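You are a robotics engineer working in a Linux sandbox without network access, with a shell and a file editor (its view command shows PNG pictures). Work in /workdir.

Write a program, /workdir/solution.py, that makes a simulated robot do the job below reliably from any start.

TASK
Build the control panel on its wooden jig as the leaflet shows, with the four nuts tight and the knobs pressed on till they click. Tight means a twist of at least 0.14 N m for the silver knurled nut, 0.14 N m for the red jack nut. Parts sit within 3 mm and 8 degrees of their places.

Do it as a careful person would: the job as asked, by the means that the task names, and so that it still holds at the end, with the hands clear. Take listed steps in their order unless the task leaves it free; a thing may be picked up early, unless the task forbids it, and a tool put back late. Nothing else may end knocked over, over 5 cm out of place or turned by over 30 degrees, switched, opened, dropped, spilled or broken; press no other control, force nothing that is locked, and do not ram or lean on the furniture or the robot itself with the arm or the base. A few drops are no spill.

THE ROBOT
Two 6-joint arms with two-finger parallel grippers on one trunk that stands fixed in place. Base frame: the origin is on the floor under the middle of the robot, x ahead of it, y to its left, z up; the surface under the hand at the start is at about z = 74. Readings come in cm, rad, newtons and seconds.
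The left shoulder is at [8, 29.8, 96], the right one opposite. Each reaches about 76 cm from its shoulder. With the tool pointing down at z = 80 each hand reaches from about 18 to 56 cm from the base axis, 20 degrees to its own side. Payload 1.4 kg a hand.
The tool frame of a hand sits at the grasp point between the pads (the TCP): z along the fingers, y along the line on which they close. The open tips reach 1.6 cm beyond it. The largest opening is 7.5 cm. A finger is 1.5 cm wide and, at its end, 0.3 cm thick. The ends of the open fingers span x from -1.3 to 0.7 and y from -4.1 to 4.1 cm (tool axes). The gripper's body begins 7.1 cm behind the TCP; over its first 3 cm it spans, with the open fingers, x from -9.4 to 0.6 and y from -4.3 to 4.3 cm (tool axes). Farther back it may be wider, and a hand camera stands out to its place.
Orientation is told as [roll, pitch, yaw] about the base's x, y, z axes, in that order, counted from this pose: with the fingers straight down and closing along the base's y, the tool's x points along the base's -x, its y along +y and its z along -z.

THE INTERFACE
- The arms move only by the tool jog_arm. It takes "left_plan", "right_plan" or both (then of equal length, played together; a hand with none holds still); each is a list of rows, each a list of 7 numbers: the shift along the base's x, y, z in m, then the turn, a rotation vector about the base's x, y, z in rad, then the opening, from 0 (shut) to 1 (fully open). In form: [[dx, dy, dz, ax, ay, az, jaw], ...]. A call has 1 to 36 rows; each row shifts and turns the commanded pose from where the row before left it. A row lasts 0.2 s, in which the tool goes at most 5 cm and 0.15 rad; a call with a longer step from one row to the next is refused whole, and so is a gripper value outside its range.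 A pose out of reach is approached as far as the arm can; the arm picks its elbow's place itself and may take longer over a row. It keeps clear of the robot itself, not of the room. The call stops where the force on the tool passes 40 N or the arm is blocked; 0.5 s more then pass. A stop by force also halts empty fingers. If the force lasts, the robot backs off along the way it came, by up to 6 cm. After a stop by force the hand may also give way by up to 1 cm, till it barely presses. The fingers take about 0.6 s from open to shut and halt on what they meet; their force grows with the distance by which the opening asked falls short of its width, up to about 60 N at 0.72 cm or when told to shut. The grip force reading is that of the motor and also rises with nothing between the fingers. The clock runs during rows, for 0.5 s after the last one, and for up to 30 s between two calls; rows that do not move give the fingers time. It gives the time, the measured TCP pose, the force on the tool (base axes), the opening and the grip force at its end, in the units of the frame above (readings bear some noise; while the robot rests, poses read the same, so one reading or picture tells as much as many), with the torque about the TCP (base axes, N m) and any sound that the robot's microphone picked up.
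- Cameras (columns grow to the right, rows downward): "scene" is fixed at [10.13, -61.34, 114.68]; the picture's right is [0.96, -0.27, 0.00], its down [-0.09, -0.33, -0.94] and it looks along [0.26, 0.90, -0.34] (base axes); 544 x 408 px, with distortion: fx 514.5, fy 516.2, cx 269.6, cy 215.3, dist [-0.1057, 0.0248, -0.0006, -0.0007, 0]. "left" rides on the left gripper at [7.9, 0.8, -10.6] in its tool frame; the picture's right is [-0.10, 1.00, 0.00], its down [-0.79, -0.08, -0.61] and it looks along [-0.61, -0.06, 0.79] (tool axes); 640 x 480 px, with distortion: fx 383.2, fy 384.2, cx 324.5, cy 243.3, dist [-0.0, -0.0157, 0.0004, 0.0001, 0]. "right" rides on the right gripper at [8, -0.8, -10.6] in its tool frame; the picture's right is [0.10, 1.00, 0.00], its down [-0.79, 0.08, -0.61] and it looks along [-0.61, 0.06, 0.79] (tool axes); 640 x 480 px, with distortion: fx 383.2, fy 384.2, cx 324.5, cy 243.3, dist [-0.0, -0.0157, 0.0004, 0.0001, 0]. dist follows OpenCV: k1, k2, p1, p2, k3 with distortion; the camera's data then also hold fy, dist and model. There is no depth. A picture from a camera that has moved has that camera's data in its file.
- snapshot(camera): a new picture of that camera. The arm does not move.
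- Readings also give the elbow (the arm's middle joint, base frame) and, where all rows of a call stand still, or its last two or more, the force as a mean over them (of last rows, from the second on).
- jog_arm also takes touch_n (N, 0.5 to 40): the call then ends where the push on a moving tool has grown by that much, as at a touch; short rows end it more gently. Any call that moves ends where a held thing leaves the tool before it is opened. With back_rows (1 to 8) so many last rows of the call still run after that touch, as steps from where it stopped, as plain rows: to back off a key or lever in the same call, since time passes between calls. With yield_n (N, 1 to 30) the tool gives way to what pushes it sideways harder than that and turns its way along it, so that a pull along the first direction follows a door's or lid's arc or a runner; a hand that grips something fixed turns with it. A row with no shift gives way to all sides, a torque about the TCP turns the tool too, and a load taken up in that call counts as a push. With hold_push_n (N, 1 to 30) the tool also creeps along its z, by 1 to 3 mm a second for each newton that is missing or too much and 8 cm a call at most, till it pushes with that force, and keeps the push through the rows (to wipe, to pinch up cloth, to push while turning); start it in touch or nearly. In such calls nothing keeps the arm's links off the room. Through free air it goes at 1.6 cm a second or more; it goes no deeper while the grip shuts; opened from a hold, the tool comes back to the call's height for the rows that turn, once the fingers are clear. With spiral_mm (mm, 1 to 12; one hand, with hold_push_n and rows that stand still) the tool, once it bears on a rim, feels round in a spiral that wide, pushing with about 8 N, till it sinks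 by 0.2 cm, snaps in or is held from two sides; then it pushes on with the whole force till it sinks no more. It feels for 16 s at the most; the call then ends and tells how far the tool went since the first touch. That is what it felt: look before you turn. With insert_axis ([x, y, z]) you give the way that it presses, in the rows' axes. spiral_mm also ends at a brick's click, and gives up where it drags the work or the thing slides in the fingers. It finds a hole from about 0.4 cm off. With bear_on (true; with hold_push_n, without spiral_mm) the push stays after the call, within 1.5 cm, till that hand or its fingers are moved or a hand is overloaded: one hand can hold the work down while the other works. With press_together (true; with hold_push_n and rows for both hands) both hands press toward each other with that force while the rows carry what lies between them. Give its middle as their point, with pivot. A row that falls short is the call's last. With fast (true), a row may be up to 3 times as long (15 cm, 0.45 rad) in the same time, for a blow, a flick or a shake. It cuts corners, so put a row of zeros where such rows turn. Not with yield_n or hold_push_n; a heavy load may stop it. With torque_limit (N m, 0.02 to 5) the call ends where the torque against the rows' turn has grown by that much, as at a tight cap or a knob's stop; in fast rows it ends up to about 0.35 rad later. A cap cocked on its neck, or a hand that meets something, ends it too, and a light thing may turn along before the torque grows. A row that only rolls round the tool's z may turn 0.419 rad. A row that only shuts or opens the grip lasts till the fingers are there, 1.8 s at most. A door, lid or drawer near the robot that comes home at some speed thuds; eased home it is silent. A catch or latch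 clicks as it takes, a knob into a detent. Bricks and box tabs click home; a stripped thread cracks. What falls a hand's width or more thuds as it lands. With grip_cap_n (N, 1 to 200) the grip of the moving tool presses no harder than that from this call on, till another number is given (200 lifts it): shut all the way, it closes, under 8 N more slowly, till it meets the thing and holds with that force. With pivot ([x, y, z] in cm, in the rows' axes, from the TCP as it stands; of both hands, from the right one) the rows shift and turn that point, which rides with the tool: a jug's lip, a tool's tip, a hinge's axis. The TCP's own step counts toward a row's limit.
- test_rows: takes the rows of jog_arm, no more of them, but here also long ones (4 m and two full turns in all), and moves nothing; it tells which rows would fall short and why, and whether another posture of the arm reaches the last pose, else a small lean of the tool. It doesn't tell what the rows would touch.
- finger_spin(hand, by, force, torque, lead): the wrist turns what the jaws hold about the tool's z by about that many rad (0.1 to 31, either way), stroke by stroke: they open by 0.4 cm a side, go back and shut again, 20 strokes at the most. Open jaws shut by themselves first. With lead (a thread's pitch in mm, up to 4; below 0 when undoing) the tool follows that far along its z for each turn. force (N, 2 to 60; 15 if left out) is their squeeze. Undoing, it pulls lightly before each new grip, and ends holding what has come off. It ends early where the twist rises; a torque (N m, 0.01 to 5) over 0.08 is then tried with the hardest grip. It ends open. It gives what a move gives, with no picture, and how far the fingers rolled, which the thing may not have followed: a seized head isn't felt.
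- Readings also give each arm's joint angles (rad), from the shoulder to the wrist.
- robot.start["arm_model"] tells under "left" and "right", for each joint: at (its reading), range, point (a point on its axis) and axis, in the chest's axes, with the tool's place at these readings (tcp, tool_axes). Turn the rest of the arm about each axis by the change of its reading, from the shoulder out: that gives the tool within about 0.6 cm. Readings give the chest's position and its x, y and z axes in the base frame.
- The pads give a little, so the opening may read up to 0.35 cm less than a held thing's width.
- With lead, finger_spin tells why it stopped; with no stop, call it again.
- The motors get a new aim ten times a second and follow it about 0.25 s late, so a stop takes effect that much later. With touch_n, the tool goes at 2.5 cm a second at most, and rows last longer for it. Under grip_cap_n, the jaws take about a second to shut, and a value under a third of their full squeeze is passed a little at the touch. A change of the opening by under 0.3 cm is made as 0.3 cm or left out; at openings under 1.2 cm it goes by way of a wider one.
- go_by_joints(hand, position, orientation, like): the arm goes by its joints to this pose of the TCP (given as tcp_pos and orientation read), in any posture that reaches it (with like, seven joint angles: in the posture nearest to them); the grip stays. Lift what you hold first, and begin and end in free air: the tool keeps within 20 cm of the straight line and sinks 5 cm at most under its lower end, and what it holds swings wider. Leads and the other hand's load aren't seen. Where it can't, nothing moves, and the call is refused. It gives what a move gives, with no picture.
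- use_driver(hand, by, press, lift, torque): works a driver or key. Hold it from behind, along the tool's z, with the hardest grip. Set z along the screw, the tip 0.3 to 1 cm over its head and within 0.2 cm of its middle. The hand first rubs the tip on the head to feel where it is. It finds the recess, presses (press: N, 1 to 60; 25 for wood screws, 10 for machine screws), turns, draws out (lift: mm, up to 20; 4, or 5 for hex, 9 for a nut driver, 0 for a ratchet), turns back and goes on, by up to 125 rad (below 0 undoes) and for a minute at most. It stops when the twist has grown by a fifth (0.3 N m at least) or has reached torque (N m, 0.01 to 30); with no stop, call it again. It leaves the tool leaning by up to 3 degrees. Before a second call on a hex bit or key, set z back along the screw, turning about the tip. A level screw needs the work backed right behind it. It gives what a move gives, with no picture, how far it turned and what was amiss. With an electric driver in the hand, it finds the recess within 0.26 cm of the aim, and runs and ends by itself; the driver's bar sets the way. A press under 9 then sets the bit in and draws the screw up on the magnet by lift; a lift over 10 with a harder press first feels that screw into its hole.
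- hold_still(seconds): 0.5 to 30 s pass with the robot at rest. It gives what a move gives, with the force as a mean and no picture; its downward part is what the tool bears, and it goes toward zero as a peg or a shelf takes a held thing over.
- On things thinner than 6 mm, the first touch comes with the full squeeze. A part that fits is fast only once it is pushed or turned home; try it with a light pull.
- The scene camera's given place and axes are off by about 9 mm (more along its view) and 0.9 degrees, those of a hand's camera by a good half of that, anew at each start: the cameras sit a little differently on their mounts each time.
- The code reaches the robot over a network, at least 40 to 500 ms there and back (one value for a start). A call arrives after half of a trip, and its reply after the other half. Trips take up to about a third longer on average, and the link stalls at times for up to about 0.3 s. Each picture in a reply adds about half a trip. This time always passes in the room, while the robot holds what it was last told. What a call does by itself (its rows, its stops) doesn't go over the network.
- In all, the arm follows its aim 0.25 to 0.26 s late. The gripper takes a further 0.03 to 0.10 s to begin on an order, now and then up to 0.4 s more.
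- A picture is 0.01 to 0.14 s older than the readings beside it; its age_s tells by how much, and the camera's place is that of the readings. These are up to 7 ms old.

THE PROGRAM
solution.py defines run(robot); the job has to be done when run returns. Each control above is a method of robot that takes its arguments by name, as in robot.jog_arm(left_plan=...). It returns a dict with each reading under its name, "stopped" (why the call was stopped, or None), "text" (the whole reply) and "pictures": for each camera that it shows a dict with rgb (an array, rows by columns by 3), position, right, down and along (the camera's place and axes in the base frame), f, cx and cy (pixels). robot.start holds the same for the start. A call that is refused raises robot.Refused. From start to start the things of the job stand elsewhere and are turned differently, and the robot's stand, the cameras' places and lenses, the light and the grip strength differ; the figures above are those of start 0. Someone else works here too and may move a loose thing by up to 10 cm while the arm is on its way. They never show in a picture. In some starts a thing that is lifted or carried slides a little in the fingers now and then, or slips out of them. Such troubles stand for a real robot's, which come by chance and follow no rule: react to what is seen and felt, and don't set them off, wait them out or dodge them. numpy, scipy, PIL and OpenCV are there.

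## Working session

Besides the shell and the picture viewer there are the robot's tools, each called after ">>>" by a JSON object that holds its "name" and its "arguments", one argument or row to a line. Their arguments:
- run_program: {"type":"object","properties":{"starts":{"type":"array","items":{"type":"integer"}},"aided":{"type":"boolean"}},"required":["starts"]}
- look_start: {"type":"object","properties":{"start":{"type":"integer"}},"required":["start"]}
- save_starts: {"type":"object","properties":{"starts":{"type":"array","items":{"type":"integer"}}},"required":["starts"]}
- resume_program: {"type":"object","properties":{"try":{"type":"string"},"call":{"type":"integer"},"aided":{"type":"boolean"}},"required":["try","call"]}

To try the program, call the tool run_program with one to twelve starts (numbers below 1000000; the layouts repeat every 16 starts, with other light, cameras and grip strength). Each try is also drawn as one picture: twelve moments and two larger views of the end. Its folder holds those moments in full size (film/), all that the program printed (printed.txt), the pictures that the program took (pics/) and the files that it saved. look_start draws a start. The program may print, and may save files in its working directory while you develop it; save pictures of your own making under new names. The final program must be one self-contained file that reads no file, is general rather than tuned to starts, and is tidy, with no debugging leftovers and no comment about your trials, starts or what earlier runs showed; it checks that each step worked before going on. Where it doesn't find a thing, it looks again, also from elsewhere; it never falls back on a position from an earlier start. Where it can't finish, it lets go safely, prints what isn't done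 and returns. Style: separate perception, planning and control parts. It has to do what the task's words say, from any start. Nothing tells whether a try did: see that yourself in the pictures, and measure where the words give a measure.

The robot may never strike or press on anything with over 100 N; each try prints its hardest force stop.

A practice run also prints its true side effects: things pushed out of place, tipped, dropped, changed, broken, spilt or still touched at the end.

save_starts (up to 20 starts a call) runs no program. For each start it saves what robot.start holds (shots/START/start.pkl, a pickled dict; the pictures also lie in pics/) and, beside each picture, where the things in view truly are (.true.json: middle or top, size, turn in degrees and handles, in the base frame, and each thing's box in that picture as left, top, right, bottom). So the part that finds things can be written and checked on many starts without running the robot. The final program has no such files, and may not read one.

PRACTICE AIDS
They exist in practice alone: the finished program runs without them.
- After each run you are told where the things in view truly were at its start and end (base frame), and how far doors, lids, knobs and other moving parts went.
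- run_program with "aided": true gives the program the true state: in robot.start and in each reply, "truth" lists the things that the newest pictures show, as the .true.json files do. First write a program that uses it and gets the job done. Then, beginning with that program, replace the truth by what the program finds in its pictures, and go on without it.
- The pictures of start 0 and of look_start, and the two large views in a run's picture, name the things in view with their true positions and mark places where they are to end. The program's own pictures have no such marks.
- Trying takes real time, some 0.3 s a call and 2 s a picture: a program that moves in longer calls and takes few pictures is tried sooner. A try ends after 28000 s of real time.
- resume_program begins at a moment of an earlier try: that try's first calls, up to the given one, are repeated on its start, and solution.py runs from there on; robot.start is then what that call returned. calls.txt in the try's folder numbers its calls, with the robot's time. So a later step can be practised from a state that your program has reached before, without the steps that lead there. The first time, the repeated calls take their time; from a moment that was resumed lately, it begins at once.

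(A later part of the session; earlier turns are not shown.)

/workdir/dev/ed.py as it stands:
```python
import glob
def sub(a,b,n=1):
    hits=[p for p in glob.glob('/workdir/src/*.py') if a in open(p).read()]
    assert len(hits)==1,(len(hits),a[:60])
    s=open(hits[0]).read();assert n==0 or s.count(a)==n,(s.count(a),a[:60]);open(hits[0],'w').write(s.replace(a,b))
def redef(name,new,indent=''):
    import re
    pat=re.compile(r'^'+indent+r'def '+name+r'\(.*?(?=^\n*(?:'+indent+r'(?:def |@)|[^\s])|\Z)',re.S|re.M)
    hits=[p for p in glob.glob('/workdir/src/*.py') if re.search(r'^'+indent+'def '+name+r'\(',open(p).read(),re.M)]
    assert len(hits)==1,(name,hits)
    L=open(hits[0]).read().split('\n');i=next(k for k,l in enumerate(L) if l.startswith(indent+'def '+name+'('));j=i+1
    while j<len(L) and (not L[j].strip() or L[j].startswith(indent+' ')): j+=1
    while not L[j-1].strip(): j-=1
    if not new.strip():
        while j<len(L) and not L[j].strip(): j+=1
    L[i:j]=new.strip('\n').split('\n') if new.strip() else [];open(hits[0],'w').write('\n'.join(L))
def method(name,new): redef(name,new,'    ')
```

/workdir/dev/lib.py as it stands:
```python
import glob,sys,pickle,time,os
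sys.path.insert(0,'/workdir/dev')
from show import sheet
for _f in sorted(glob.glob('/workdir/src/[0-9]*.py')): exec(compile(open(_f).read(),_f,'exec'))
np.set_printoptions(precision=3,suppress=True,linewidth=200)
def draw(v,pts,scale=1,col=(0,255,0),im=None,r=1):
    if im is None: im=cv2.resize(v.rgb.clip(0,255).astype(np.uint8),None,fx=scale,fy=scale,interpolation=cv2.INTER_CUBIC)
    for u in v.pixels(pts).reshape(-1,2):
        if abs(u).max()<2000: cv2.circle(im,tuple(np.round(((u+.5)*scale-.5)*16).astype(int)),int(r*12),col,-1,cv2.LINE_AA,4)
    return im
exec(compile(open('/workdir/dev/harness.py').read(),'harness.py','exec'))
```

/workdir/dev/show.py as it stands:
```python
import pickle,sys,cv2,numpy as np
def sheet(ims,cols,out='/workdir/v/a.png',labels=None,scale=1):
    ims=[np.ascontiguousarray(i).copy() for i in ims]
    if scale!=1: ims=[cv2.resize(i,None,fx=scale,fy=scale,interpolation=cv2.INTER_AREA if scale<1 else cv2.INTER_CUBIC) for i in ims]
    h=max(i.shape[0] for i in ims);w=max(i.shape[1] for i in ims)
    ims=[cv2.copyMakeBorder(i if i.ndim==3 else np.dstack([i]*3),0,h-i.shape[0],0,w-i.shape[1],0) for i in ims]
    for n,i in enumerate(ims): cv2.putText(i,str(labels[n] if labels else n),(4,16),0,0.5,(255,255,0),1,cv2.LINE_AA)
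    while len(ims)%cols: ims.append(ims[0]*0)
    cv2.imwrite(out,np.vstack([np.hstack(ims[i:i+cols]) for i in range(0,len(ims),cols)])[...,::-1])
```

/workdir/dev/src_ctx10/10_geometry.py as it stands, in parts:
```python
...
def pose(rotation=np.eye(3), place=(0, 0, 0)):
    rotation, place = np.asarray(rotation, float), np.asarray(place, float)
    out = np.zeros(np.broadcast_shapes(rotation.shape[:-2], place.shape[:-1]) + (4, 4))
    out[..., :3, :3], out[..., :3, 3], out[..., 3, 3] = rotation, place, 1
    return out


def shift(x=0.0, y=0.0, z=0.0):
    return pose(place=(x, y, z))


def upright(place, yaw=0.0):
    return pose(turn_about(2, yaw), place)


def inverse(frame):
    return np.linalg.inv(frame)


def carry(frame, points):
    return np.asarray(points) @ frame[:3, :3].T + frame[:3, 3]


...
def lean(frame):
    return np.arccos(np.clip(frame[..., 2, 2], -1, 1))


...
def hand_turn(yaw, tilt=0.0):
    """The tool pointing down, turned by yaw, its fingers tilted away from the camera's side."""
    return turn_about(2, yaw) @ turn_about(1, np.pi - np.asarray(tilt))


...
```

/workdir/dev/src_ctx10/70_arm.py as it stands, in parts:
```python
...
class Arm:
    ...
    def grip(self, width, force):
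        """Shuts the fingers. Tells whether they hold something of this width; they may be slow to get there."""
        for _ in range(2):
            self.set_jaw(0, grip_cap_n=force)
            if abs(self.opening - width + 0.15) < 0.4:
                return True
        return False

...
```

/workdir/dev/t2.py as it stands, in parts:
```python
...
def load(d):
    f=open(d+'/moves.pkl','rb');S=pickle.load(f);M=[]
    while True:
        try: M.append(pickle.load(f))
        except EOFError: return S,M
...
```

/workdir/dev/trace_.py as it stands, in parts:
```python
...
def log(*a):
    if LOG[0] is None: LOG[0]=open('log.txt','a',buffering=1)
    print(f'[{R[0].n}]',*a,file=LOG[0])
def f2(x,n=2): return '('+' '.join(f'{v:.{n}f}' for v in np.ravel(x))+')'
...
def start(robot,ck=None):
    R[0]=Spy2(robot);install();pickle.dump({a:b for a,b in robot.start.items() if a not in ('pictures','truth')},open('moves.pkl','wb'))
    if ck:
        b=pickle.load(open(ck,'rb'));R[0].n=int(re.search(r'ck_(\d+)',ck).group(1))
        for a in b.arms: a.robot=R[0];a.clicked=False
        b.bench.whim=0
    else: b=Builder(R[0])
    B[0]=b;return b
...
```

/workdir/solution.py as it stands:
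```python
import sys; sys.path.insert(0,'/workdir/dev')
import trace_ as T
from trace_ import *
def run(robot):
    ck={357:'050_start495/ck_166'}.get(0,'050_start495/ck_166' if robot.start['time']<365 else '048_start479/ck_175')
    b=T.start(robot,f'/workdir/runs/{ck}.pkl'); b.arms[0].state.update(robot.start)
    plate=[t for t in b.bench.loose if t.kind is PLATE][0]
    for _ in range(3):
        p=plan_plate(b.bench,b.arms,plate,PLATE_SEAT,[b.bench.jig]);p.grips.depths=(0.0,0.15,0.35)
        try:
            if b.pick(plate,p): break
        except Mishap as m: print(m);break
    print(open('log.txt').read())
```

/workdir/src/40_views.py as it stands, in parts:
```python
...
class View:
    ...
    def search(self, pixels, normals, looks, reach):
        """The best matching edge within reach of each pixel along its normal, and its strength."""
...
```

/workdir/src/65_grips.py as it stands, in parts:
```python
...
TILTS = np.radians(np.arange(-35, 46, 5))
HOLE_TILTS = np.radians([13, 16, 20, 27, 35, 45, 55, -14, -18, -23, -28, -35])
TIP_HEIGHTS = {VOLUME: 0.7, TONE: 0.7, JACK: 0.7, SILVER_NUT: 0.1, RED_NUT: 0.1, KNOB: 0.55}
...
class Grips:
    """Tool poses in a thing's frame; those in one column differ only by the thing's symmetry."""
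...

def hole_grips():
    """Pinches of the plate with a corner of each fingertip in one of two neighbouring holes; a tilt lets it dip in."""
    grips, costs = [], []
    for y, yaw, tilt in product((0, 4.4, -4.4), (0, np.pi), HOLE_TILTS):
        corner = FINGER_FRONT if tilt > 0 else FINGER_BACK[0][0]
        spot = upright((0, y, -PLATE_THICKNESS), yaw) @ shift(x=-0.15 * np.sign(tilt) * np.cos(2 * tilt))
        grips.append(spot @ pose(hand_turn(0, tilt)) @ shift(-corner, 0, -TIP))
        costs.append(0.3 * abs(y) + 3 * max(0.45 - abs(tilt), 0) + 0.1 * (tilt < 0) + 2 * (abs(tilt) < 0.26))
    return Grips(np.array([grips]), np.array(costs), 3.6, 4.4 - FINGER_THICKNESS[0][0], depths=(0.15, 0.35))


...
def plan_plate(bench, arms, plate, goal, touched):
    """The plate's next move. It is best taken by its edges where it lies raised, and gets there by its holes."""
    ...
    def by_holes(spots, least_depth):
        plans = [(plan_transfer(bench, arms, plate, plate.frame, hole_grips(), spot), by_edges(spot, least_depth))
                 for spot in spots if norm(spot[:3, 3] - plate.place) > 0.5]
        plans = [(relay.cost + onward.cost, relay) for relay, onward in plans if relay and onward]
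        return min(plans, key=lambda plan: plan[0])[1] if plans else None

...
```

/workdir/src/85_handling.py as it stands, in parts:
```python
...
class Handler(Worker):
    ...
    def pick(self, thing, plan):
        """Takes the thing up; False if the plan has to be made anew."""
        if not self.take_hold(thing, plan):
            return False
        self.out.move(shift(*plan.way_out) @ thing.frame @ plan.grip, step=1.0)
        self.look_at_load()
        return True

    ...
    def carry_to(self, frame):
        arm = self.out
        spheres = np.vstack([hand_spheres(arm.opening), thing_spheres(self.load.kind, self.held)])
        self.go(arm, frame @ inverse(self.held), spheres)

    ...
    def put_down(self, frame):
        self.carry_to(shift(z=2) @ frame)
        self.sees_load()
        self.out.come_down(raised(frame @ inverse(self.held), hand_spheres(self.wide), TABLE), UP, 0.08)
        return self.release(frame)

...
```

>>> {"name": "resume_program", "arguments": {
  "try": "048_start479",
  "call": 175,
  "aided": true
}}

```text
start 479: the program ran to its end; ended at 404 s after 20 calls; force stops 0; side effects: none; picture: runs/053_start479/film.png
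truly, at the start (base frame, cm): large volume potentiometer middle [26.6, 16.2, 75.8], turned 27.0 degrees; large volume potentiometer middle [34.8, 18.0, 75.8], turned -22.0 degrees; blue tone potentiometer middle [18.9, 24.6, 75.8], turned 140.0 degrees; black jack socket middle [45.4, 13.2, 75.0], turned 140.0 degrees; tapered control panel middle [18.9, 11.7, 74.9], turned -80.0 degrees; silver knurled nut middle [35.0, -13.1, 74.4], turned -174.0 degrees; silver knurled nut middle [27.3, 0.0, 74.4], turned 28.0 degrees; silver knurled nut middle [27.1, 9.8, 74.4], turned 132.0 degrees; red jack nut middle [39.9, 9.7, 74.4], turned 133.0 degrees; black skirted knob middle [44.0, -10.5, 74.9], turned -76.0 degrees; black skirted knob middle [41.7, -3.7, 74.9], turned 47.0 degrees; black skirted knob middle [32.1, -7.7, 74.9], turned -84.0 degrees; steel pole piece middle [27.0, -23.0, 75.8], turned -90.0 degrees; steel pole piece middle [31.0, -23.0, 75.8], turned -90.0 degrees; steel pole piece middle [35.0, -23.0, 75.8], turned -90.0 degrees; steel pole piece middle [27.0, -27.0, 75.8], turned -90.0 degrees
truly, at the end (base frame, cm): blue tone potentiometer middle [33.4, 2.7, 77.7], turned -90.0 degrees; black jack socket middle [33.4, -1.6, 76.9], turned -90.0 degrees; tapered control panel middle [17.5, 12.0, 74.1], turned -84.0 degrees; silver knurled nut middle [35.0, -13.1, 74.4], turned -174.0 degrees; silver knurled nut middle [27.3, 0.0, 74.4], turned 28.0 degrees; silver knurled nut middle [27.1, 9.8, 74.4], turned 132.0 degrees; black skirted knob middle [44.0, -10.5, 74.9], turned -76.0 degrees; black skirted knob middle [41.7, -3.7, 74.9], turned 47.0 degrees; black skirted knob middle [32.1, -7.7, 74.9], turned -84.0 degrees; green pickup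 base middle [21.3, -40.5, 76.2], turned -90.0 degrees; steel pole piece middle [27.0, -27.0, 75.8], turned -90.0 degrees; steel pole piece middle [31.0, -27.0, 75.8], turned -90.0 degrees; grey bar magnet middle [27.5, -56.5, 74.4], turned -90.0 degrees; grey bar magnet middle [22.5, -56.5, 74.4], turned -90.0 degrees; steel pole piece middle [35.0, -27.0, 75.8], turned -90.0 degrees; red pickup cover middle [44.0, -40.5, 75.4], turned -90.0 degrees
the fingers missed the plate
[175] relay plate (-14.3 6.7 -1.5) left cost 3.0 yaw 10 tilt -21 out(1.7 0.7 4.5)
[177]  again 0.85 (0.04 0.00 -0.11) jig 1 err(-0.0 -0.0 -0.1)1
[180]  down (-0.24 -0.10 0.28) F(2 2 8) M-0.07 o4.17
[181]  shut F(-2 1 2) M0.02 o0.00
[182]  shut F(-1 0 3) M-0.01 o0.00
[186]  down (-0.04 0.05 0.07) F(1 1 3) M-0.05 o4.09
[187]  shut F(-1 -0 -1) M0.00 o0.00
[188]  shut F(0 2 -1) M0.01 o0.00
[192]  down (0.13 -0.01 0.01) F(6 4 12) M0.16 o4.12
[193]  shut F(5 -2 8) M0.01 o0.00
[194]  shut F(4 -2 8) M0.00 o0.00
[195] MISHAP the fingers missed the plate
```

```bash
cd /workdir && for s in 480 483 488; do echo == $s; grep -B7 -m1 "STOP" runs/050_start$s/log.txt | cut -c1-120; done; echo; for d in runs/04[038]_start* runs/050_start*; do grep -v seated $d/log.txt | awk -v d=$d '/relay plate/{r=$0;n=0;sh=""} r&&/shut/&&!sh{sh=$NF} r&&/ down/&&!sh{dn=$3 $4 $5 $6 $7 $8} r&&/STOP|MISHAP/{print d,r,dn,sh,"FAIL",$3,$4,$5,$6;r=""} r&&/pick plate/{print d,r,dn,sh,"ok";r=""}'; done | sed 's/runs\///; s/relay plate //; s/out([^)]*)//' | cut -c1-150
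```

```text
== 480
[147]   load z-0.70 (-0.01 -0.05 0.07)(-0 -0 -0) F(0 0 -0) M-0.02 o1.87
[150]  seated 0.84 (0.01 -0.00 0.02)(0 -0 -0) jig 1 err(0.0 -0.0 0.1)-1
[150] STEP 4 cpu 21
[150] relay plate (-7.8 -7.9 -1.5) right cost 1.5 yaw 4 tilt -8 out(0.0 0.0 4.5)
[153]  again 0.96 (0.16 0.01 -0.13) jig 1 err(0.1 0.0 -0.1)1
[157]  down (-0.02 0.04 -0.08) F(0 -1 1) M-0.01 o4.10
[158]  shut F(1 1 2) M-0.05 o3.30
[159] STOP stopped in row 3 (right hand): the held thing left the tool; the commanded pose is now the measured one
== 483
[210]   load z-0.70 (0.04 -0.02 0.14)(0 -0 0) F(4 1 4) M0.06 o1.86
[213]  seated 0.85 (-0.05 0.02 0.15)(-0 -0 0) jig 1 err(-0.0 -0.1 0.2)0
[213] STEP 4 cpu 33
[213] relay plate (-7.2 -4.7 -1.7) right cost 1.5 yaw 5 tilt 2 out(0.0 0.0 4.5)
[215]  again 0.82 (0.03 -0.03 -0.06) jig 1 err(0.0 0.0 -0.1)1
[218]  down (0.01 -0.03 -0.11) F(-1 0 2) M0.00 o4.16
[219]  shut F(1 1 1) M-0.02 o3.30
[220] STOP stopped in row 3 (right hand): the held thing left the tool; the commanded pose is now the measured one
== 488
[155]  seated 0.88 (-0.01 0.02 0.01)(-0 -0 -0) jig 1 err(0.0 0.0 0.1)-0
[155] STEP 4 cpu 20
[155] relay plate (-14.6 -4.0 -1.5) right cost 2.1 yaw 9 tilt -7 out(0.0 0.0 4.5)
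[157]  again 0.99 (-0.13 0.02 -0.08) jig 0 err(-0.1 -0.0 -0.1)0
[161]  down (0.04 0.06 -0.09) F(-1 -1 0) M-0.01 o4.08
[162]  shut F(-0 0 -0) M0.01 o3.30
[164]  held 0.91/0.00 (-0.03 -0.01 -0.18)(0 -0 0) jig 0 (0.00 0.00 0.00) err(-0.1 0.1 0.0)-1
[165] STOP stopped in row 5 (right hand): the held thing left the tool; the commanded pose is now the measured one

040_start200 [157] (-14.6 -4.0 -1.5) right cost 1.3 yaw 9 tilt -7  (0.01-0.06-0.13)F(-101) o3.29 FAIL stopped in row 5
040_start200 [198] (-14.9 -4.1 -1.6) right cost 1.4 yaw 4 tilt -3  (0.010.01-0.11)F(1-01) o3.32 ok
040_start288 [185] (-7.8 -7.9 -1.5) right cost 1.8 yaw 4 tilt -7  (-0.03-0.03-0.04)F(-0-12) o3.30 FAIL stopped in row 14
040_start288 [230] (7.7 -13.8 -2.3) right cost 1.8 yaw -26 tilt -18  (-0.050.050.14)F(2-14) o3.30 ok
043_start416 [177] (10.0 -8.0 -2.3) left cost 3.7 yaw 30 tilt -18  (-0.11-0.010.04)F(013) o3.31 ok
043_start419 [171] (-7.2 -4.7 -1.7) right cost 1.5 yaw 5 tilt 3  (0.010.01-0.12)F(100) o3.30 ok
048_start464 [395] (-6.1 -14.0 -2.3) left cost 1.9 yaw -1 tilt -18  (-0.01-0.14-0.04)F(-123) o3.30 ok
048_start471 [192] (-6.1 -1.7 -2.3) left cost 3.2 yaw 179 tilt -18  (-0.010.07-0.02)F(-334) o3.30 ok
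048_start479 [175] (-14.3 6.7 -1.5) left cost 3.0 yaw 10 tilt -21  (-0.31-0.120.24)F(3110) o0.00 FAIL the fingers missed the
048_start479 [233] (-15.5 7.0 -2.3) right cost 5.6 yaw -0 tilt -18  (-0.31-0.120.24)F(3110)  FAIL the hand has no
048_start479 [277] (-15.6 6.9 -2.3) right cost 5.7 yaw -0 tilt -18  (-0.31-0.120.24)F(3110)  FAIL the hand has no
048_start479 [320] (-15.6 6.8 -2.3) right cost 5.5 yaw -0 tilt -18  (-0.31-0.120.24)F(3110)  FAIL the hand has no
048_start479 [364] (-15.6 6.9 -2.3) right cost 5.8 yaw -0 tilt -18  (-0.31-0.120.24)F(3110)  FAIL the hand has no
048_start479 [409] (-15.5 6.9 -2.3) right cost 6.1 yaw -0 tilt -18  (-0.31-0.120.24)F(3110)  FAIL the hand has no
048_start479 [453] (-15.5 6.9 -2.3) right cost 5.6 yaw -0 tilt -18  (-0.31-0.120.24)F(3110)  FAIL the hand has no
048_start479 [496] (-15.6 6.9 -2.3) right cost 5.8 yaw -0 tilt -18  (-0.31-0.120.24)F(3110)  FAIL the hand has no
048_start479 [539] (-15.5 6.8 -2.3) right cost 6.7 yaw -0 tilt -18  (-0.31-0.120.24)F(3110)  FAIL the hand has no
050_start480 [150] (-7.8 -7.9 -1.5) right cost 1.5 yaw 4 tilt -8  (-0.020.04-0.08)F(0-11) o3.30 FAIL stopped in row 3
050_start480 [219] (10.0 -6.0 -2.3) left cost 3.3 yaw 30 tilt -18  (0.08-0.060.06)F(-102) o3.30 ok
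050_start483 [213] (-7.2 -4.7 -1.7) right cost 1.5 yaw 5 tilt 2  (0.01-0.03-0.11)F(-102) o3.30 FAIL stopped in row 3
050_start483 [260] (-7.2 -4.6 -1.7) right cost 1.6 yaw 5 tilt 3  (0.05-0.05-0.19)F(011) o3.30 ok
050_start488 [155] (-14.6 -4.0 -1.5) right cost 2.1 yaw 9 tilt -7  (0.040.06-0.09)F(-1-10) o3.30 FAIL stopped in row 5
050_start495 [166] (-14.3 6.7 -1.4) left cost 2.9 yaw 10 tilt -22  (-0.20-0.090.24)F(218) o0.02 FAIL the fingers missed the
050_start495 [224] (-16.0 7.2 -2.3) right cost 4.9 yaw 12 tilt -18  (-0.03-0.100.05)F(113) o3.30 FAIL the plate doesn't sit
050_start495 [286] (-11.4 0.0 -1.3) right cost 2.3 yaw -0 tilt -17  (0.05-0.03-0.06)F(003) o3.32 ok
```

```bash
cd /workdir && cat > dev/t14.py <<'EOF'
import sys,pickle,numpy as np,re,glob,os
sys.path.insert(0,'/workdir/dev')
from lib import *
rows=[]
for d in sorted(glob.glob('runs/0[1-9]*_start*')):
    if not os.path.exists(d+'/log.txt') or d[5:8] in('044','045','046','047','052','053'): continue
    L=[l for l in open(d+'/log.txt') if 'seated' not in l]
    for i,l in enumerate(L):
        m=re.match(r'\[(\d+)\] relay plate (\(.*?\)) (\w+) cost \S+ yaw (\S+) tilt (\S+)',l)
        if not m: continue
        blk=[]
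        for k in L[i+1:]:
            if re.search('relay|pick|STEP|survey',k): break
            blk.append(k)
        sh=[k for k in blk if 'shut' in k];ag=[k for k in blk if 'again' in k];dn=[k for k in blk if ' down' in k]
        if not sh: continue
        n=int(re.match(r'\[(\d+)',ag[-1])[1])
        try: fr=pickle.load(open(f'{d}/{n:04}a.pkl','rb'))['frame']
        except Exception as e: continue
        R=fr[:3,:3].T@hand_turn(np.radians(float(m[4])),np.radians(float(m[5])))
        rel=np.degrees(np.arcsin(-R[2,0]))
        held=[re.search(r'(\(.*?\)\(.*?\))',k)[1] for k in blk if ' held' in k and 'STOP' not in k and 'MISHAP' not in k]
        res='DROP' if any('left the tool' in k or 'left the fingers' in k for k in blk) else 'MISS' if any('missed' in k for k in blk) else 'ok'
        z=re.search(r'down \((.*?)\)',dn[0])[1].split()[2]
        rows.append((round(rel),f"{d[5:8]}/{d[14:]} L{int(d[14:])%16} lean {np.degrees(lean(fr)):.0f} rel {rel:.0f} z {z} n{len(sh)} {sh[-1].split()[-1]} {held[0] if held else ''} {res}"))
for r in sorted(rows): print(r[1])
EOF
python dev/t14.py
```

```text
023/111 L15 lean 7 rel -29 z 0.04 n1 o3.30 (0.05 0.01 0.06)(-1 4 1) ok
024/120 L8 lean 22 rel -29 z -0.09 n1 o3.30 (-0.22 0.00 -0.18)(0 0 -0) ok
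034/200 L8 lean 22 rel -29 z -0.07 n1 o3.29 (-0.12 0.01 -0.17)(-0 -0 -0) ok
040/200 L8 lean 22 rel -29 z -0.13 n1 o3.29  DROP
050/488 L8 lean 22 rel -29 z -0.09 n1 o3.30 (-0.03 -0.01 -0.18)(0 -0 0) DROP
050/495 L15 lean 7 rel -27 z 0.24 n4 o0.00  MISS
048/479 L15 lean 7 rel -26 z 0.24 n4 o0.00  MISS
024/127 L15 lean 6 rel -22 z 0.04 n1 o3.32 (0.01 0.02 -0.04)(-0 -1 -0) ok
040/200 L8 lean 19 rel -22 z -0.11 n1 o3.32 (-0.04 -0.02 -0.16)(0 1 0) ok
049/479 L15 lean 1 rel -19 z 0.15 n1 o3.30 (0.02 -0.00 0.01)(-1 -0 0) ok
050/495 L15 lean 1 rel -19 z 0.05 n1 o3.30 (0.13 -0.00 0.01)(1 -0 0) ok
024/112 L0 lean 0 rel -18 z 0.09 n1 o3.30 (0.02 -0.00 -0.07)(-0 0 -0) ok
040/288 L0 lean 1 rel -18 z 0.14 n1 o3.30 (-0.08 -0.01 0.08)(0 -0 0) ok
050/480 L0 lean 0 rel -18 z 0.06 n1 o3.30 (0.06 -0.00 0.05)(-0 -0 0) ok
023/96 L0 lean 1 rel -17 z 0.01 n1 o3.30 (-0.03 0.01 -0.06)(-0 0 0) ok
024/119 L7 lean 1 rel -17 z 0.06 n1 o3.30 (-0.05 -0.01 0.01)(0 -1 0) DROP
029/119 L7 lean 1 rel -17 z 0.05 n1 o3.30 (-0.05 -0.00 -0.00)(0 -1 -0) DROP
036/359 L7 lean 1 rel -17 z 0.05 n1 o3.30 (-0.01 -0.00 -0.00)(-0 -1 0) ok
043/416 L0 lean 1 rel -17 z 0.04 n1 o3.31 (0.01 0.00 -0.01)(0 1 0) ok
048/464 L0 lean 1 rel -17 z -0.04 n1 o3.30 (-0.08 0.00 -0.10)(0 1 -0) ok
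048/471 L7 lean 1 rel -17 z -0.02 n1 o3.30 (0.01 0.01 -0.07)(0 -1 0) ok
049/479 L15 lean 0 rel -17 z -0.03 n1 o3.31 (0.07 -0.02 -0.05)(0 0 -0) ok
050/495 L15 lean 1 rel -16 z -0.06 n1 o3.32 (0.06 -0.01 -0.10)(0 -1 0) ok
050/480 L0 lean 21 rel 14 z -0.08 n1 o3.30 (0.10 -0.02 -0.14)(0 -0 -0) ok
023/96 L0 lean 24 rel 16 z -0.00 n1 o3.30 (0.09 -0.00 -0.01)(0 0 -0) ok
024/112 L0 lean 24 rel 16 z -0.03 n1 o3.30 (-0.01 -0.01 -0.09)(-0 1 -0) ok
040/288 L0 lean 24 rel 16 z -0.04 n1 o3.30 (0.11 -0.01 -0.12)(0 -0 -0) DROP
050/480 L0 lean 24 rel 16 z -0.08 n1 o3.30  DROP
043/416 L0 lean 24 rel 17 z -0.11 n1 o3.31 (0.05 0.01 -0.16)(-0 -0 -1) ok
024/115 L3 lean 16 rel 20 z 0.04 n2 o0.00  MISS
024/115 L3 lean 17 rel 20 z 0.06 n2 o0.00  MISS
050/483 L3 lean 18 rel 20 z -0.11 n1 o3.30  DROP
024/115 L3 lean 1 rel 21 z 0.10 n1 o3.29 (-0.02 -0.01 0.03)(-0 1 -0) ok
024/115 L3 lean 17 rel 21 z 0.08 n2 o0.00  MISS
024/115 L3 lean 18 rel 21 z -0.03 n2 o0.00  MISS
029/115 L3 lean 18 rel 21 z 0.00 n2 o0.00  MISS
029/115 L3 lean 18 rel 21 z 0.01 n2 o0.00  MISS
029/115 L3 lean 18 rel 21 z 0.05 n1 o3.29 (0.04 0.01 0.02)(-0 1 -0) ok
030/115 L3 lean 18 rel 21 z 0.01 n2 o0.00  ok
043/419 L3 lean 18 rel 21 z -0.12 n1 o3.30 (0.08 -0.01 -0.09)(-0 1 -0) ok
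050/483 L3 lean 18 rel 21 z -0.19 n1 o3.30 (0.08 -0.02 -0.20)(-0 1 -0) ok
```

```bash
cd /workdir && cat > dev/e56.py <<'EOF'
import sys; sys.path.insert(0,'/workdir/dev')
from ed import *
redef('hole_grips','''
def hole_grips(frame):
    """Pinches of the plate with a corner of each fingertip in one of two neighbouring holes.

    The corner's flanks rise at two slopes, which decide where it dips in deepest. A propped plate is pressed less.
    """
    grips, costs = [], []
    for y, yaw, tilt in product((0, 4.4, -4.4), (0, np.pi), HOLE_TILTS):
        corner, slopes = (FINGER_FRONT, (np.pi / 2 - tilt, tilt)) if tilt > 0 else (FINGER_BACK[0][0], (-tilt, 0.83 + tilt))
        before, behind = 1 / np.tan(slopes)
        dip = HOLE_CHORD / (before + behind)
        spot = upright((0, y, -PLATE_THICKNESS), yaw) @ shift(x=np.clip(dip * (before - behind) / 2, -0.22, 0.22))
        grips.append(spot @ pose(hand_turn(0, tilt)) @ shift(-corner, 0, -TIP))
        costs.append(0.3 * abs(y) + 4 * max(0.33 - dip, 0) + 2 * (abs(tilt) < 0.26))
    return Grips(np.array([grips]), np.array(costs), 3.6, 4.4 - FINGER_THICKNESS[0][0], depths=(0.15, 0.35))
''')
sub("hole_grips(), spot)","hole_grips(plate.frame), spot)")
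sub("HOLE_TILTS = ","HOLE_CHORD = 0.9\nHOLE_TILTS = ")
EOF
python dev/e56.py; cat > dev/sol_holes.py <<'EOF'
import sys; sys.path.insert(0,'/workdir/dev')
import trace_ as T, glob, lib
from trace_ import *
FORCE=10; DEPTHS=(0.15,0.35)
def run(robot):
    best=None
    for ck in ('050_start495/ck_166','048_start479/ck_175','050_start480/ck_150','050_start483/ck_213','050_start488/ck_155'):
        d,n=ck.split('/ck_');t=[float(l.split()[1]) for l in open(f'/workdir/runs/{d}/calls.txt') if l.startswith(n+' ')][0]
        if best is None or abs(t-robot.start['time'])<best[0]: best=abs(t-robot.start['time']),ck
    b=T.start(robot,f'/workdir/runs/{best[1]}.pkl'); b.arms[0].state.update(robot.start)
    lib.GRIP_FORCES[PLATE]=FORCE
    plate=[t for t in b.bench.loose if t.kind is PLATE][0]
    try:
      for _ in range(4):
        p=plan_plate(b.bench,b.arms,plate,PLATE_SEAT,[b.bench.jig])
        if p is None or p.final: print('plan',p and p.final);break
        p.grips.depths=DEPTHS
        if b.pick(plate,p):
            f=plate.frame;R=p.grip[:3,:3]
            corner=carry(inverse(b.held),[FINGER_FRONT if -R[2,0]>0 else FINGER_BACK[0][0],0,TIP])
            log('CORNER',f2(corner),f'rel {deg(np.arcsin(-R[2,0]))} lean {deg(lean(f))}')
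            b.carry_to(shift(z=2)@p.goal);b.put_down(f)
    except Mishap as m: pass
    L=[l[:100] for l in open('log.txt').read().split('\n')];print('\n'.join(l for i,l in enumerate(L) if re.search('shut|CORNER|MISHAP',l) or ('down' in l and 'shut' in L[i+1])))
EOF
cp dev/sol_holes.py solution.py; for x in 050_start480:150 050_start483:213 050_start488:155; do grep "^${x#*:} " runs/${x%:*}/calls.txt; done
```

```text
150 323.6 s snapshot
213 428.5 s snapshot
155 309.4 s snapshot
```

>>> {"name": "resume_program", "arguments": {
  "try": "050_start480",
  "call": 150,
  "aided": true
}}

```text
start 480: the program ran to its end; ended at 352 s after 10 calls; force stops 0; side effects: none; picture: runs/054_start480/film.png
truly, at the start (base frame, cm): large volume potentiometer middle [27.7, 30.6, 75.8], turned -83.0 degrees; large volume potentiometer middle [32.5, 23.9, 75.8], turned -105.0 degrees; blue tone potentiometer middle [38.5, 29.6, 75.8], turned 72.0 degrees; black jack socket middle [41.3, 18.3, 75.0], turned 94.0 degrees; tapered control panel middle [25.3, 2.1, 74.8], turned -86.0 degrees; silver knurled nut middle [44.9, 7.7, 74.4], turned -10.0 degrees; silver knurled nut middle [32.4, -7.6, 74.4], turned -179.0 degrees; silver knurled nut middle [19.3, -3.0, 74.4], turned 29.0 degrees; red jack nut middle [42.7, -10.7, 74.4], turned -179.0 degrees; black skirted knob middle [44.6, 12.7, 74.9], turned 166.0 degrees; black skirted knob middle [23.5, 23.9, 74.9], turned -32.0 degrees; black skirted knob middle [47.7, 26.2, 74.9], turned -9.0 degrees; steel pole piece middle [27.0, -18.0, 75.8], turned -90.0 degrees; steel pole piece middle [31.0, -18.0, 75.8], turned -90.0 degrees; steel pole piece middle [35.0, -18.0, 75.8], turned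 -90.0 degrees; steel pole piece middle [39.0, -18.0, 75.8], turned -90.0 degrees
truly, at the end (base frame, cm): large volume potentiometer middle [33.5, 12.2, 77.7], turned -90.0 degrees; large volume potentiometer middle [33.5, 16.6, 77.7], turned -90.0 degrees; blue tone potentiometer middle [33.3, 7.8, 77.7], turned -90.0 degrees; black jack socket middle [33.3, 3.4, 76.9], turned -89.0 degrees; tapered control panel middle [27.0, 2.9, 74.1], turned -85.0 degrees; silver knurled nut middle [44.9, 7.7, 74.4], turned -10.0 degrees; silver knurled nut middle [32.4, -7.6, 74.4], turned -179.0 degrees; silver knurled nut middle [19.3, -3.0, 74.4], turned 29.0 degrees; red jack nut middle [42.7, -10.7, 74.4], turned -179.0 degrees; black skirted knob middle [44.6, 12.7, 74.9], turned 166.0 degrees; black skirted knob middle [23.5, 23.9, 74.9], turned -32.0 degrees; black skirted knob middle [47.7, 26.2, 74.9], turned -9.0 degrees; leaflet middle [61.4, 8.2, 87.3], turned -90.0 degrees; steel pole piece middle [39.0, -18.0, 75.8], turned -90.0 degrees; steel pole piece middle [35.0, -18.0, 75.8], turned -90.0 degrees; steel pole piece middle [31.0, -18.0, 75.8], turned -90.0 degrees
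[156]  down (0.04 0.05 -0.12) F(1 -1 0) M0.00 o4.10
[157]  shut F(0 2 1) M0.02 o3.35
[159] CORNER (-0.36 0.02 -0.17) rel 16.0 lean 23.6
[160] MISHAP stopped in row 8 (right hand): the held thing left the tool; the commanded pose is now
```

>>> {"name": "resume_program", "arguments": {
  "try": "050_start488",
  "call": 155,
  "aided": true
}}

```text
start 488: the program ran to its end; ended at 324 s after 9 calls; force stops 0; side effects: none; picture: runs/055_start488/film.png
truly, at the start (base frame, cm): large volume potentiometer middle [43.5, 8.6, 75.8], turned 128.0 degrees; large volume potentiometer middle [51.1, 0.6, 75.8], turned -91.0 degrees; blue tone potentiometer middle [51.4, -8.5, 75.8], turned 172.0 degrees; black jack socket middle [35.6, 3.1, 75.0], turned -85.0 degrees; tapered control panel middle [28.5, -9.0, 74.8], turned -82.0 degrees; silver knurled nut middle [39.7, -20.5, 74.4], turned -70.0 degrees; silver knurled nut middle [56.8, -20.6, 74.4], turned 145.0 degrees; silver knurled nut middle [32.1, -31.2, 74.4], turned 98.0 degrees; red jack nut middle [35.6, -14.0, 74.4], turned 154.0 degrees; black skirted knob middle [37.8, -8.2, 74.9], turned -171.0 degrees; black skirted knob middle [57.3, -13.9, 74.9], turned 172.0 degrees; black skirted knob middle [48.0, -27.3, 74.9], turned 163.0 degrees; steel pole piece middle [37.0, -33.0, 75.8], turned -90.0 degrees; steel pole piece middle [41.0, -33.0, 75.8], turned -90.0 degrees; steel pole piece middle [45.0, -33.0, 75.8], turned -90.0 degrees; steel pole piece middle [37.0, -37.0, 75.8], turned -90.0 degrees
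truly, at the end (base frame, cm): large volume potentiometer middle [43.4, 1.5, 77.7], turned -90.0 degrees; large volume potentiometer middle [43.4, -2.8, 77.7], turned -90.0 degrees; blue tone potentiometer middle [43.4, -7.2, 77.7], turned -91.0 degrees; black jack socket middle [43.3, -11.6, 76.9], turned -90.0 degrees; tapered control panel middle [30.7, -7.0, 75.1], turned -82.0 degrees; silver knurled nut middle [39.7, -20.5, 74.4], turned -70.0 degrees; silver knurled nut middle [56.8, -20.6, 74.4], turned 145.0 degrees; silver knurled nut middle [32.1, -31.2, 74.4], turned 98.0 degrees; red jack nut middle [35.6, -14.0, 74.4], turned 154.0 degrees; black skirted knob middle [37.8, -8.2, 74.9], turned -171.0 degrees; black skirted knob middle [57.3, -13.9, 74.9], turned 172.0 degrees; black skirted knob middle [48.0, -27.3, 74.9], turned 163.0 degrees; short spreader middle [46.0, 40.8, 76.4], turned 0.0 degrees; steel pole piece middle [37.0, -33.0, 75.8], turned -90.0 degrees; steel pole piece middle [41.0, -33.0, 75.8], turned -90.0 degrees; steel pole piece middle [45.0, -33.0, 75.8], turned -90.0 degrees
[160]  down (0.05 0.07 -0.11) F(1 -0 0) M0.01 o4.08
[161]  shut F(0 2 0) M-0.01 o3.35
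[163] CORNER (-0.01 0.01 -0.17) rel -28.0 lean 22.2
[164] MISHAP stopped in row 6 (right hand): the held thing left the tool; the commanded pose is now
```

>>> {"name": "resume_program", "arguments": {
  "try": "050_start483",
  "call": 213,
  "aided": true
}}

```text
start 483: the program ran to its end; ended at 437 s after 6 calls; force stops 0; side effects: none; picture: runs/056_start483/film.png
truly, at the start (base frame, cm): large volume potentiometer middle [52.7, 6.1, 75.8], turned 16.0 degrees; large volume potentiometer middle [33.6, 7.1, 75.8], turned -55.0 degrees; blue tone potentiometer middle [58.9, -7.8, 75.8], turned 53.0 degrees; black jack socket middle [47.4, -23.5, 75.0], turned -172.0 degrees; tapered control panel middle [35.9, -14.7, 74.7], turned -85.0 degrees; silver knurled nut middle [28.7, 0.8, 74.4], turned -7.0 degrees; silver knurled nut middle [27.8, -22.6, 74.4], turned 11.0 degrees; silver knurled nut middle [52.3, -6.4, 74.4], turned -44.0 degrees; red jack nut middle [33.8, -1.7, 74.4], turned -20.0 degrees; black skirted knob middle [51.3, -1.2, 74.9], turned -22.0 degrees; black skirted knob middle [28.1, -27.9, 74.9], turned -126.0 degrees; black skirted knob middle [47.7, -30.2, 74.9], turned -158.0 degrees; steel pole piece middle [37.0, -38.0, 75.8], turned -90.0 degrees; steel pole piece middle [41.0, -38.0, 75.8], turned -90.0 degrees; steel pole piece middle [45.0, -38.0, 75.8], turned -90.0 degrees; steel pole piece middle [37.0, -42.0, 75.8], turned -90.0 degrees
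truly, at the end (base frame, cm): large volume potentiometer middle [43.5, -7.8, 77.7], turned -90.0 degrees; large volume potentiometer middle [43.5, -3.4, 77.7], turned -90.0 degrees; blue tone potentiometer middle [43.5, -12.2, 77.7], turned -90.0 degrees; black jack socket middle [43.3, -16.5, 76.9], turned -90.0 degrees; tapered control panel middle [35.9, -14.6, 74.7], turned -85.0 degrees; silver knurled nut middle [28.7, 0.8, 74.4], turned -7.0 degrees; silver knurled nut middle [27.8, -22.6, 74.4], turned 11.0 degrees; silver knurled nut middle [52.3, -6.4, 74.4], turned -44.0 degrees; red jack nut middle [33.8, -1.7, 74.4], turned -20.0 degrees; black skirted knob middle [51.3, -1.2, 74.9], turned -22.0 degrees; black skirted knob middle [28.1, -27.9, 74.9], turned -126.0 degrees; black skirted knob middle [47.7, -30.2, 74.9], turned -158.0 degrees; steel pole piece middle [45.0, -38.0, 75.8], turned -90.0 degrees; steel pole piece middle [49.0, -38.0, 75.8], turned -90.0 degrees; steel pole piece middle [45.0, -42.0, 75.8], turned -90.0 degrees; short spreader middle [46.0, 35.8, 76.4], turned 0.0 degrees
[217]  down (0.02 0.05 -0.11) F(2 0 -1) M0.01 o4.16
[218]  shut F(0 0 0) M0.05 o3.34
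[219] MISHAP stopped in row 3 (right hand): the held thing left the tool; the commanded pose is now
```

>>> {"name": "resume_program", "arguments": {
  "try": "048_start479",
  "call": 175,
  "aided": true
}}

```text
start 479: the program ran to its end; ended at 536 s after 78 calls; force stops 0; side effects: none; picture: runs/057_start479/film.png
truly, at the start (base frame, cm): large volume potentiometer middle [26.6, 16.2, 75.8], turned 27.0 degrees; large volume potentiometer middle [34.8, 18.0, 75.8], turned -22.0 degrees; blue tone potentiometer middle [18.9, 24.6, 75.8], turned 140.0 degrees; black jack socket middle [45.4, 13.2, 75.0], turned 140.0 degrees; tapered control panel middle [18.9, 11.7, 74.9], turned -80.0 degrees; silver knurled nut middle [35.0, -13.1, 74.4], turned -174.0 degrees; silver knurled nut middle [27.3, 0.0, 74.4], turned 28.0 degrees; silver knurled nut middle [27.1, 9.8, 74.4], turned 132.0 degrees; red jack nut middle [39.9, 9.7, 74.4], turned 133.0 degrees; black skirted knob middle [44.0, -10.5, 74.9], turned -76.0 degrees; black skirted knob middle [41.7, -3.7, 74.9], turned 47.0 degrees; black skirted knob middle [32.1, -7.7, 74.9], turned -84.0 degrees; steel pole piece middle [27.0, -23.0, 75.8], turned -90.0 degrees; steel pole piece middle [31.0, -23.0, 75.8], turned -90.0 degrees; steel pole piece middle [35.0, -23.0, 75.8], turned -90.0 degrees; steel pole piece middle [27.0, -27.0, 75.8], turned -90.0 degrees
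truly, at the end (base frame, cm): large volume potentiometer middle [33.4, 7.2, 77.7], turned -90.0 degrees; large volume potentiometer middle [33.5, 11.6, 77.7], turned -90.0 degrees; blue tone potentiometer middle [33.4, 2.7, 77.7], turned -90.0 degrees; black jack socket middle [33.4, -1.6, 76.9], turned -90.0 degrees; tapered control panel middle [18.6, 11.7, 74.9], turned -80.0 degrees; silver knurled nut middle [35.0, -13.1, 74.4], turned -174.0 degrees; silver knurled nut middle [27.3, 0.0, 74.4], turned 28.0 degrees; silver knurled nut middle [27.1, 9.8, 74.4], turned 132.0 degrees; red jack nut middle [39.9, 9.7, 74.4], turned 133.0 degrees; black skirted knob middle [44.0, -10.5, 74.9], turned -76.0 degrees; black skirted knob middle [41.7, -3.7, 74.9], turned 47.0 degrees; black skirted knob middle [32.1, -7.7, 74.9], turned -84.0 degrees; short spreader middle [36.0, 50.8, 76.4], turned 0.0 degrees; wide neck block middle [40.0, 61.0, 77.6], turned -90.0 degrees; bent mahogany rib middle [46.0, 59.0, 76.7], turned -90.0 degrees; notched spine middle [52.5, 50.8, 76.0], turned 0.0 degrees
[180]  down (-0.11 -0.00 -0.00) F(1 -0 4) M-0.02 o4.17
[181]  shut F(-0 1 3) M0.00 o3.35
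[183] CORNER (-0.08 -0.02 -0.18) rel -28.0 lean 7.0
[197]  down (-0.04 -0.06 0.01) F(1 0 4) M0.00 o4.15
[198]  shut F(1 0 2) M-0.02 o3.35
[200] CORNER (-0.09 -0.02 -0.18) rel -28.0 lean 7.9
[220]  down (0.01 0.02 0.10) F(-2 -3 3) M-0.02 o4.16
[221]  shut F(1 2 3) M-0.03 o3.35
[223] CORNER (0.15 -0.00 -0.10) rel -18.0 lean 6.4
[241]  down (-0.04 -0.05 -0.04) F(-1 -3 1) M-0.01 o4.20
[242]  shut F(0 1 2) M-0.03 o3.35
[244] CORNER (0.05 -0.01 -0.23) rel -18.0 lean 6.2
```

```bash
cd /workdir && cat > dev/t15.py <<'EOF'
import re,glob,os,collections
tot=collections.Counter()
for d in sorted(glob.glob('runs/0[2-5]*_start*')):
    if not os.path.exists(d+'/log.txt'): continue
    L=open(d+'/log.txt').read().split('\n')
    if not L[0].startswith('[0]') or any('INJECT' in l.upper() for l in L): continue
    n=0;last='';ev=[];c=0
    for l in L:
        m=re.match(r'\[(\d+)\] (pick|relay) (\w+)',l)
        if m: last=m[2][0]+':'+m[3];new=True
        if 'shut' in l and last and new and float(l.split(' o')[-1])>1: n+=1;new=False;tot[last]+=1;c=int(re.match(r'\[(\d+)',l)[1])
        if 'MISHAP' in l and 'left the' in l: ev.append(f"{last}#{n}+{int(re.match(r'.(\d+)',l)[1])-c}r{(re.search(r'row (\d+)',l) or '  ')[1]}")
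    tot['runs']+=1
    if ev: print(d[5:],f'L{int(d[14:])%16}',n,*ev)
print(tot)
EOF
python dev/t15.py
```

```text
024_start112 L0 12 p:volume#2+3r9
024_start115 L3 11 r:plate#5+189r1
024_start119 L7 13 r:plate#7+3r25 p:silver#11+3r9
029_start115 L3 11 p:silver#8+80r3
029_start119 L7 14 p:volume#3+1r5 r:plate#8+3r20 p:silver#11+1r5
036_start309 L5 6 p:plate#6+1r5 p:plate#6+3r 
040_start200 L8 11 r:plate#5+1r5
040_start288 L0 12 r:plate#5+3r14
041_start405 L5 15 p:volume#1+3r5
043_start419 L3 11 p:knob#11+81r9
043_start425 L9 10 p:tone#3+6r1
044_start434 L2 6 p:plate#6+1r3
044_start439 L7 8 r:plate#7+3r28
047_start447 L15 18 r:plate#15+3r5
048_start464 L0 14 p:jack#4+4r10 p:red#13+3r13
048_start466 L2 12 p:volume#1+3r24
050_start480 L0 13 r:plate#5+1r3
050_start483 L3 12 r:plate#6+1r3
050_start488 L8 10 r:plate#5+3r5
050_start494 L14 12 p:silver#9+86r5
Counter({'p:silver': 182, 'p:volume': 161, 'p:plate': 92, 'runs': 82, 'p:jack': 77, 'p:tone': 76, 'p:red': 58, 'r:plate': 47, 'r:silver': 24, 'r:jack': 23, 'r:volume': 18, 'r:tone': 17, 'r:red': 9, 'r:knob': 1})
```

```bash
cd /workdir && grep -n "hole_grips" -r src dev/*.py | grep -v built_ | head -20 && sed -n '/^def hole_grips/,/^def /p' src/65_grips.py && grep -n "HOLE_" -r src | head -30; awk 'length>120{print FILENAME": "FNR}' src/*.py
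```

```text
src/65_grips.py:61:def hole_grips(frame):
src/65_grips.py:222:        plans = [(plan_transfer(bench, arms, plate, plate.frame, hole_grips(plate.frame), spot), by_edges(spot, least_depth))
dev/e1.py:14:redef('hole_grips','''
dev/e1.py:15:def hole_grips():
dev/e2.py:2:redef('hole_grips','''
dev/e2.py:3:def hole_grips():
dev/e4.py:42:redef('hole_grips','''
dev/e4.py:43:def hole_grips():
dev/e4.py:150:        plans = [(plan_transfer(bench, arms, plate, plate.frame, hole_grips(), spot), by_edges(spot, least_depth))
dev/e52.py:3:redef('hole_grips','''
dev/e52.py:4:def hole_grips():
dev/e56.py:3:redef('hole_grips','''
dev/e56.py:4:def hole_grips(frame):
dev/e56.py:19:sub("hole_grips(), spot)","hole_grips(plate.frame), spot)")
dev/p3.py:12:        g=lying(PLATE,REST_TOP+(x,0,0),0);t0=time.time();p=plan_transfer(b.bench,b.arms,th,hole_grips(),g);old=th.frame;d=desc(p,th)
dev/t11.py:11:g=hole_grips();names=list(product((0, 4.4, -4.4), (0, 180), [13, 16, 20, 27, 35, 45, 55, -14, -18, -23, -28, -35]))
def hole_grips(frame):
    """Pinches of the plate with a corner of each fingertip in one of two neighbouring holes.

    The corner's flanks rise at two slopes, which decide where it dips in deepest. A propped plate is pressed less.
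    """
    grips, costs = [], []
    for y, yaw, tilt in product((0, 4.4, -4.4), (0, np.pi), HOLE_TILTS):
        corner, slopes = (FINGER_FRONT, (np.pi / 2 - tilt, tilt)) if tilt > 0 else (FINGER_BACK[0][0], (-tilt, 0.83 + tilt))
        before, behind = 1 / np.tan(slopes)
        dip = HOLE_CHORD / (before + behind)
        spot = upright((0, y, -PLATE_THICKNESS), yaw) @ shift(x=np.clip(dip * (before - behind) / 2, -0.22, 0.22))
        grips.append(spot @ pose(hand_turn(0, tilt)) @ shift(-corner, 0, -TIP))
        costs.append(0.3 * abs(y) + 4 * max(0.33 - dip, 0) + 2 * (abs(tilt) < 0.26))
    return Grips(np.array([grips]), np.array(costs), 3.6, 4.4 - FINGER_THICKNESS[0][0], depths=(0.15, 0.35))


def part_grips(kind, back=0.0, higher=0.0):
src/65_grips.py:6:HOLE_CHORD = 0.9
src/65_grips.py:7:HOLE_TILTS = np.radians([13, 16, 20, 27, 35, 45, 55, -14, -18, -23, -28, -35])
src/65_grips.py:67:    for y, yaw, tilt in product((0, 4.4, -4.4), (0, np.pi), HOLE_TILTS):
src/65_grips.py:70:        dip = HOLE_CHORD / (before + behind)
src/65_grips.py: 68
src/65_grips.py: 222
```

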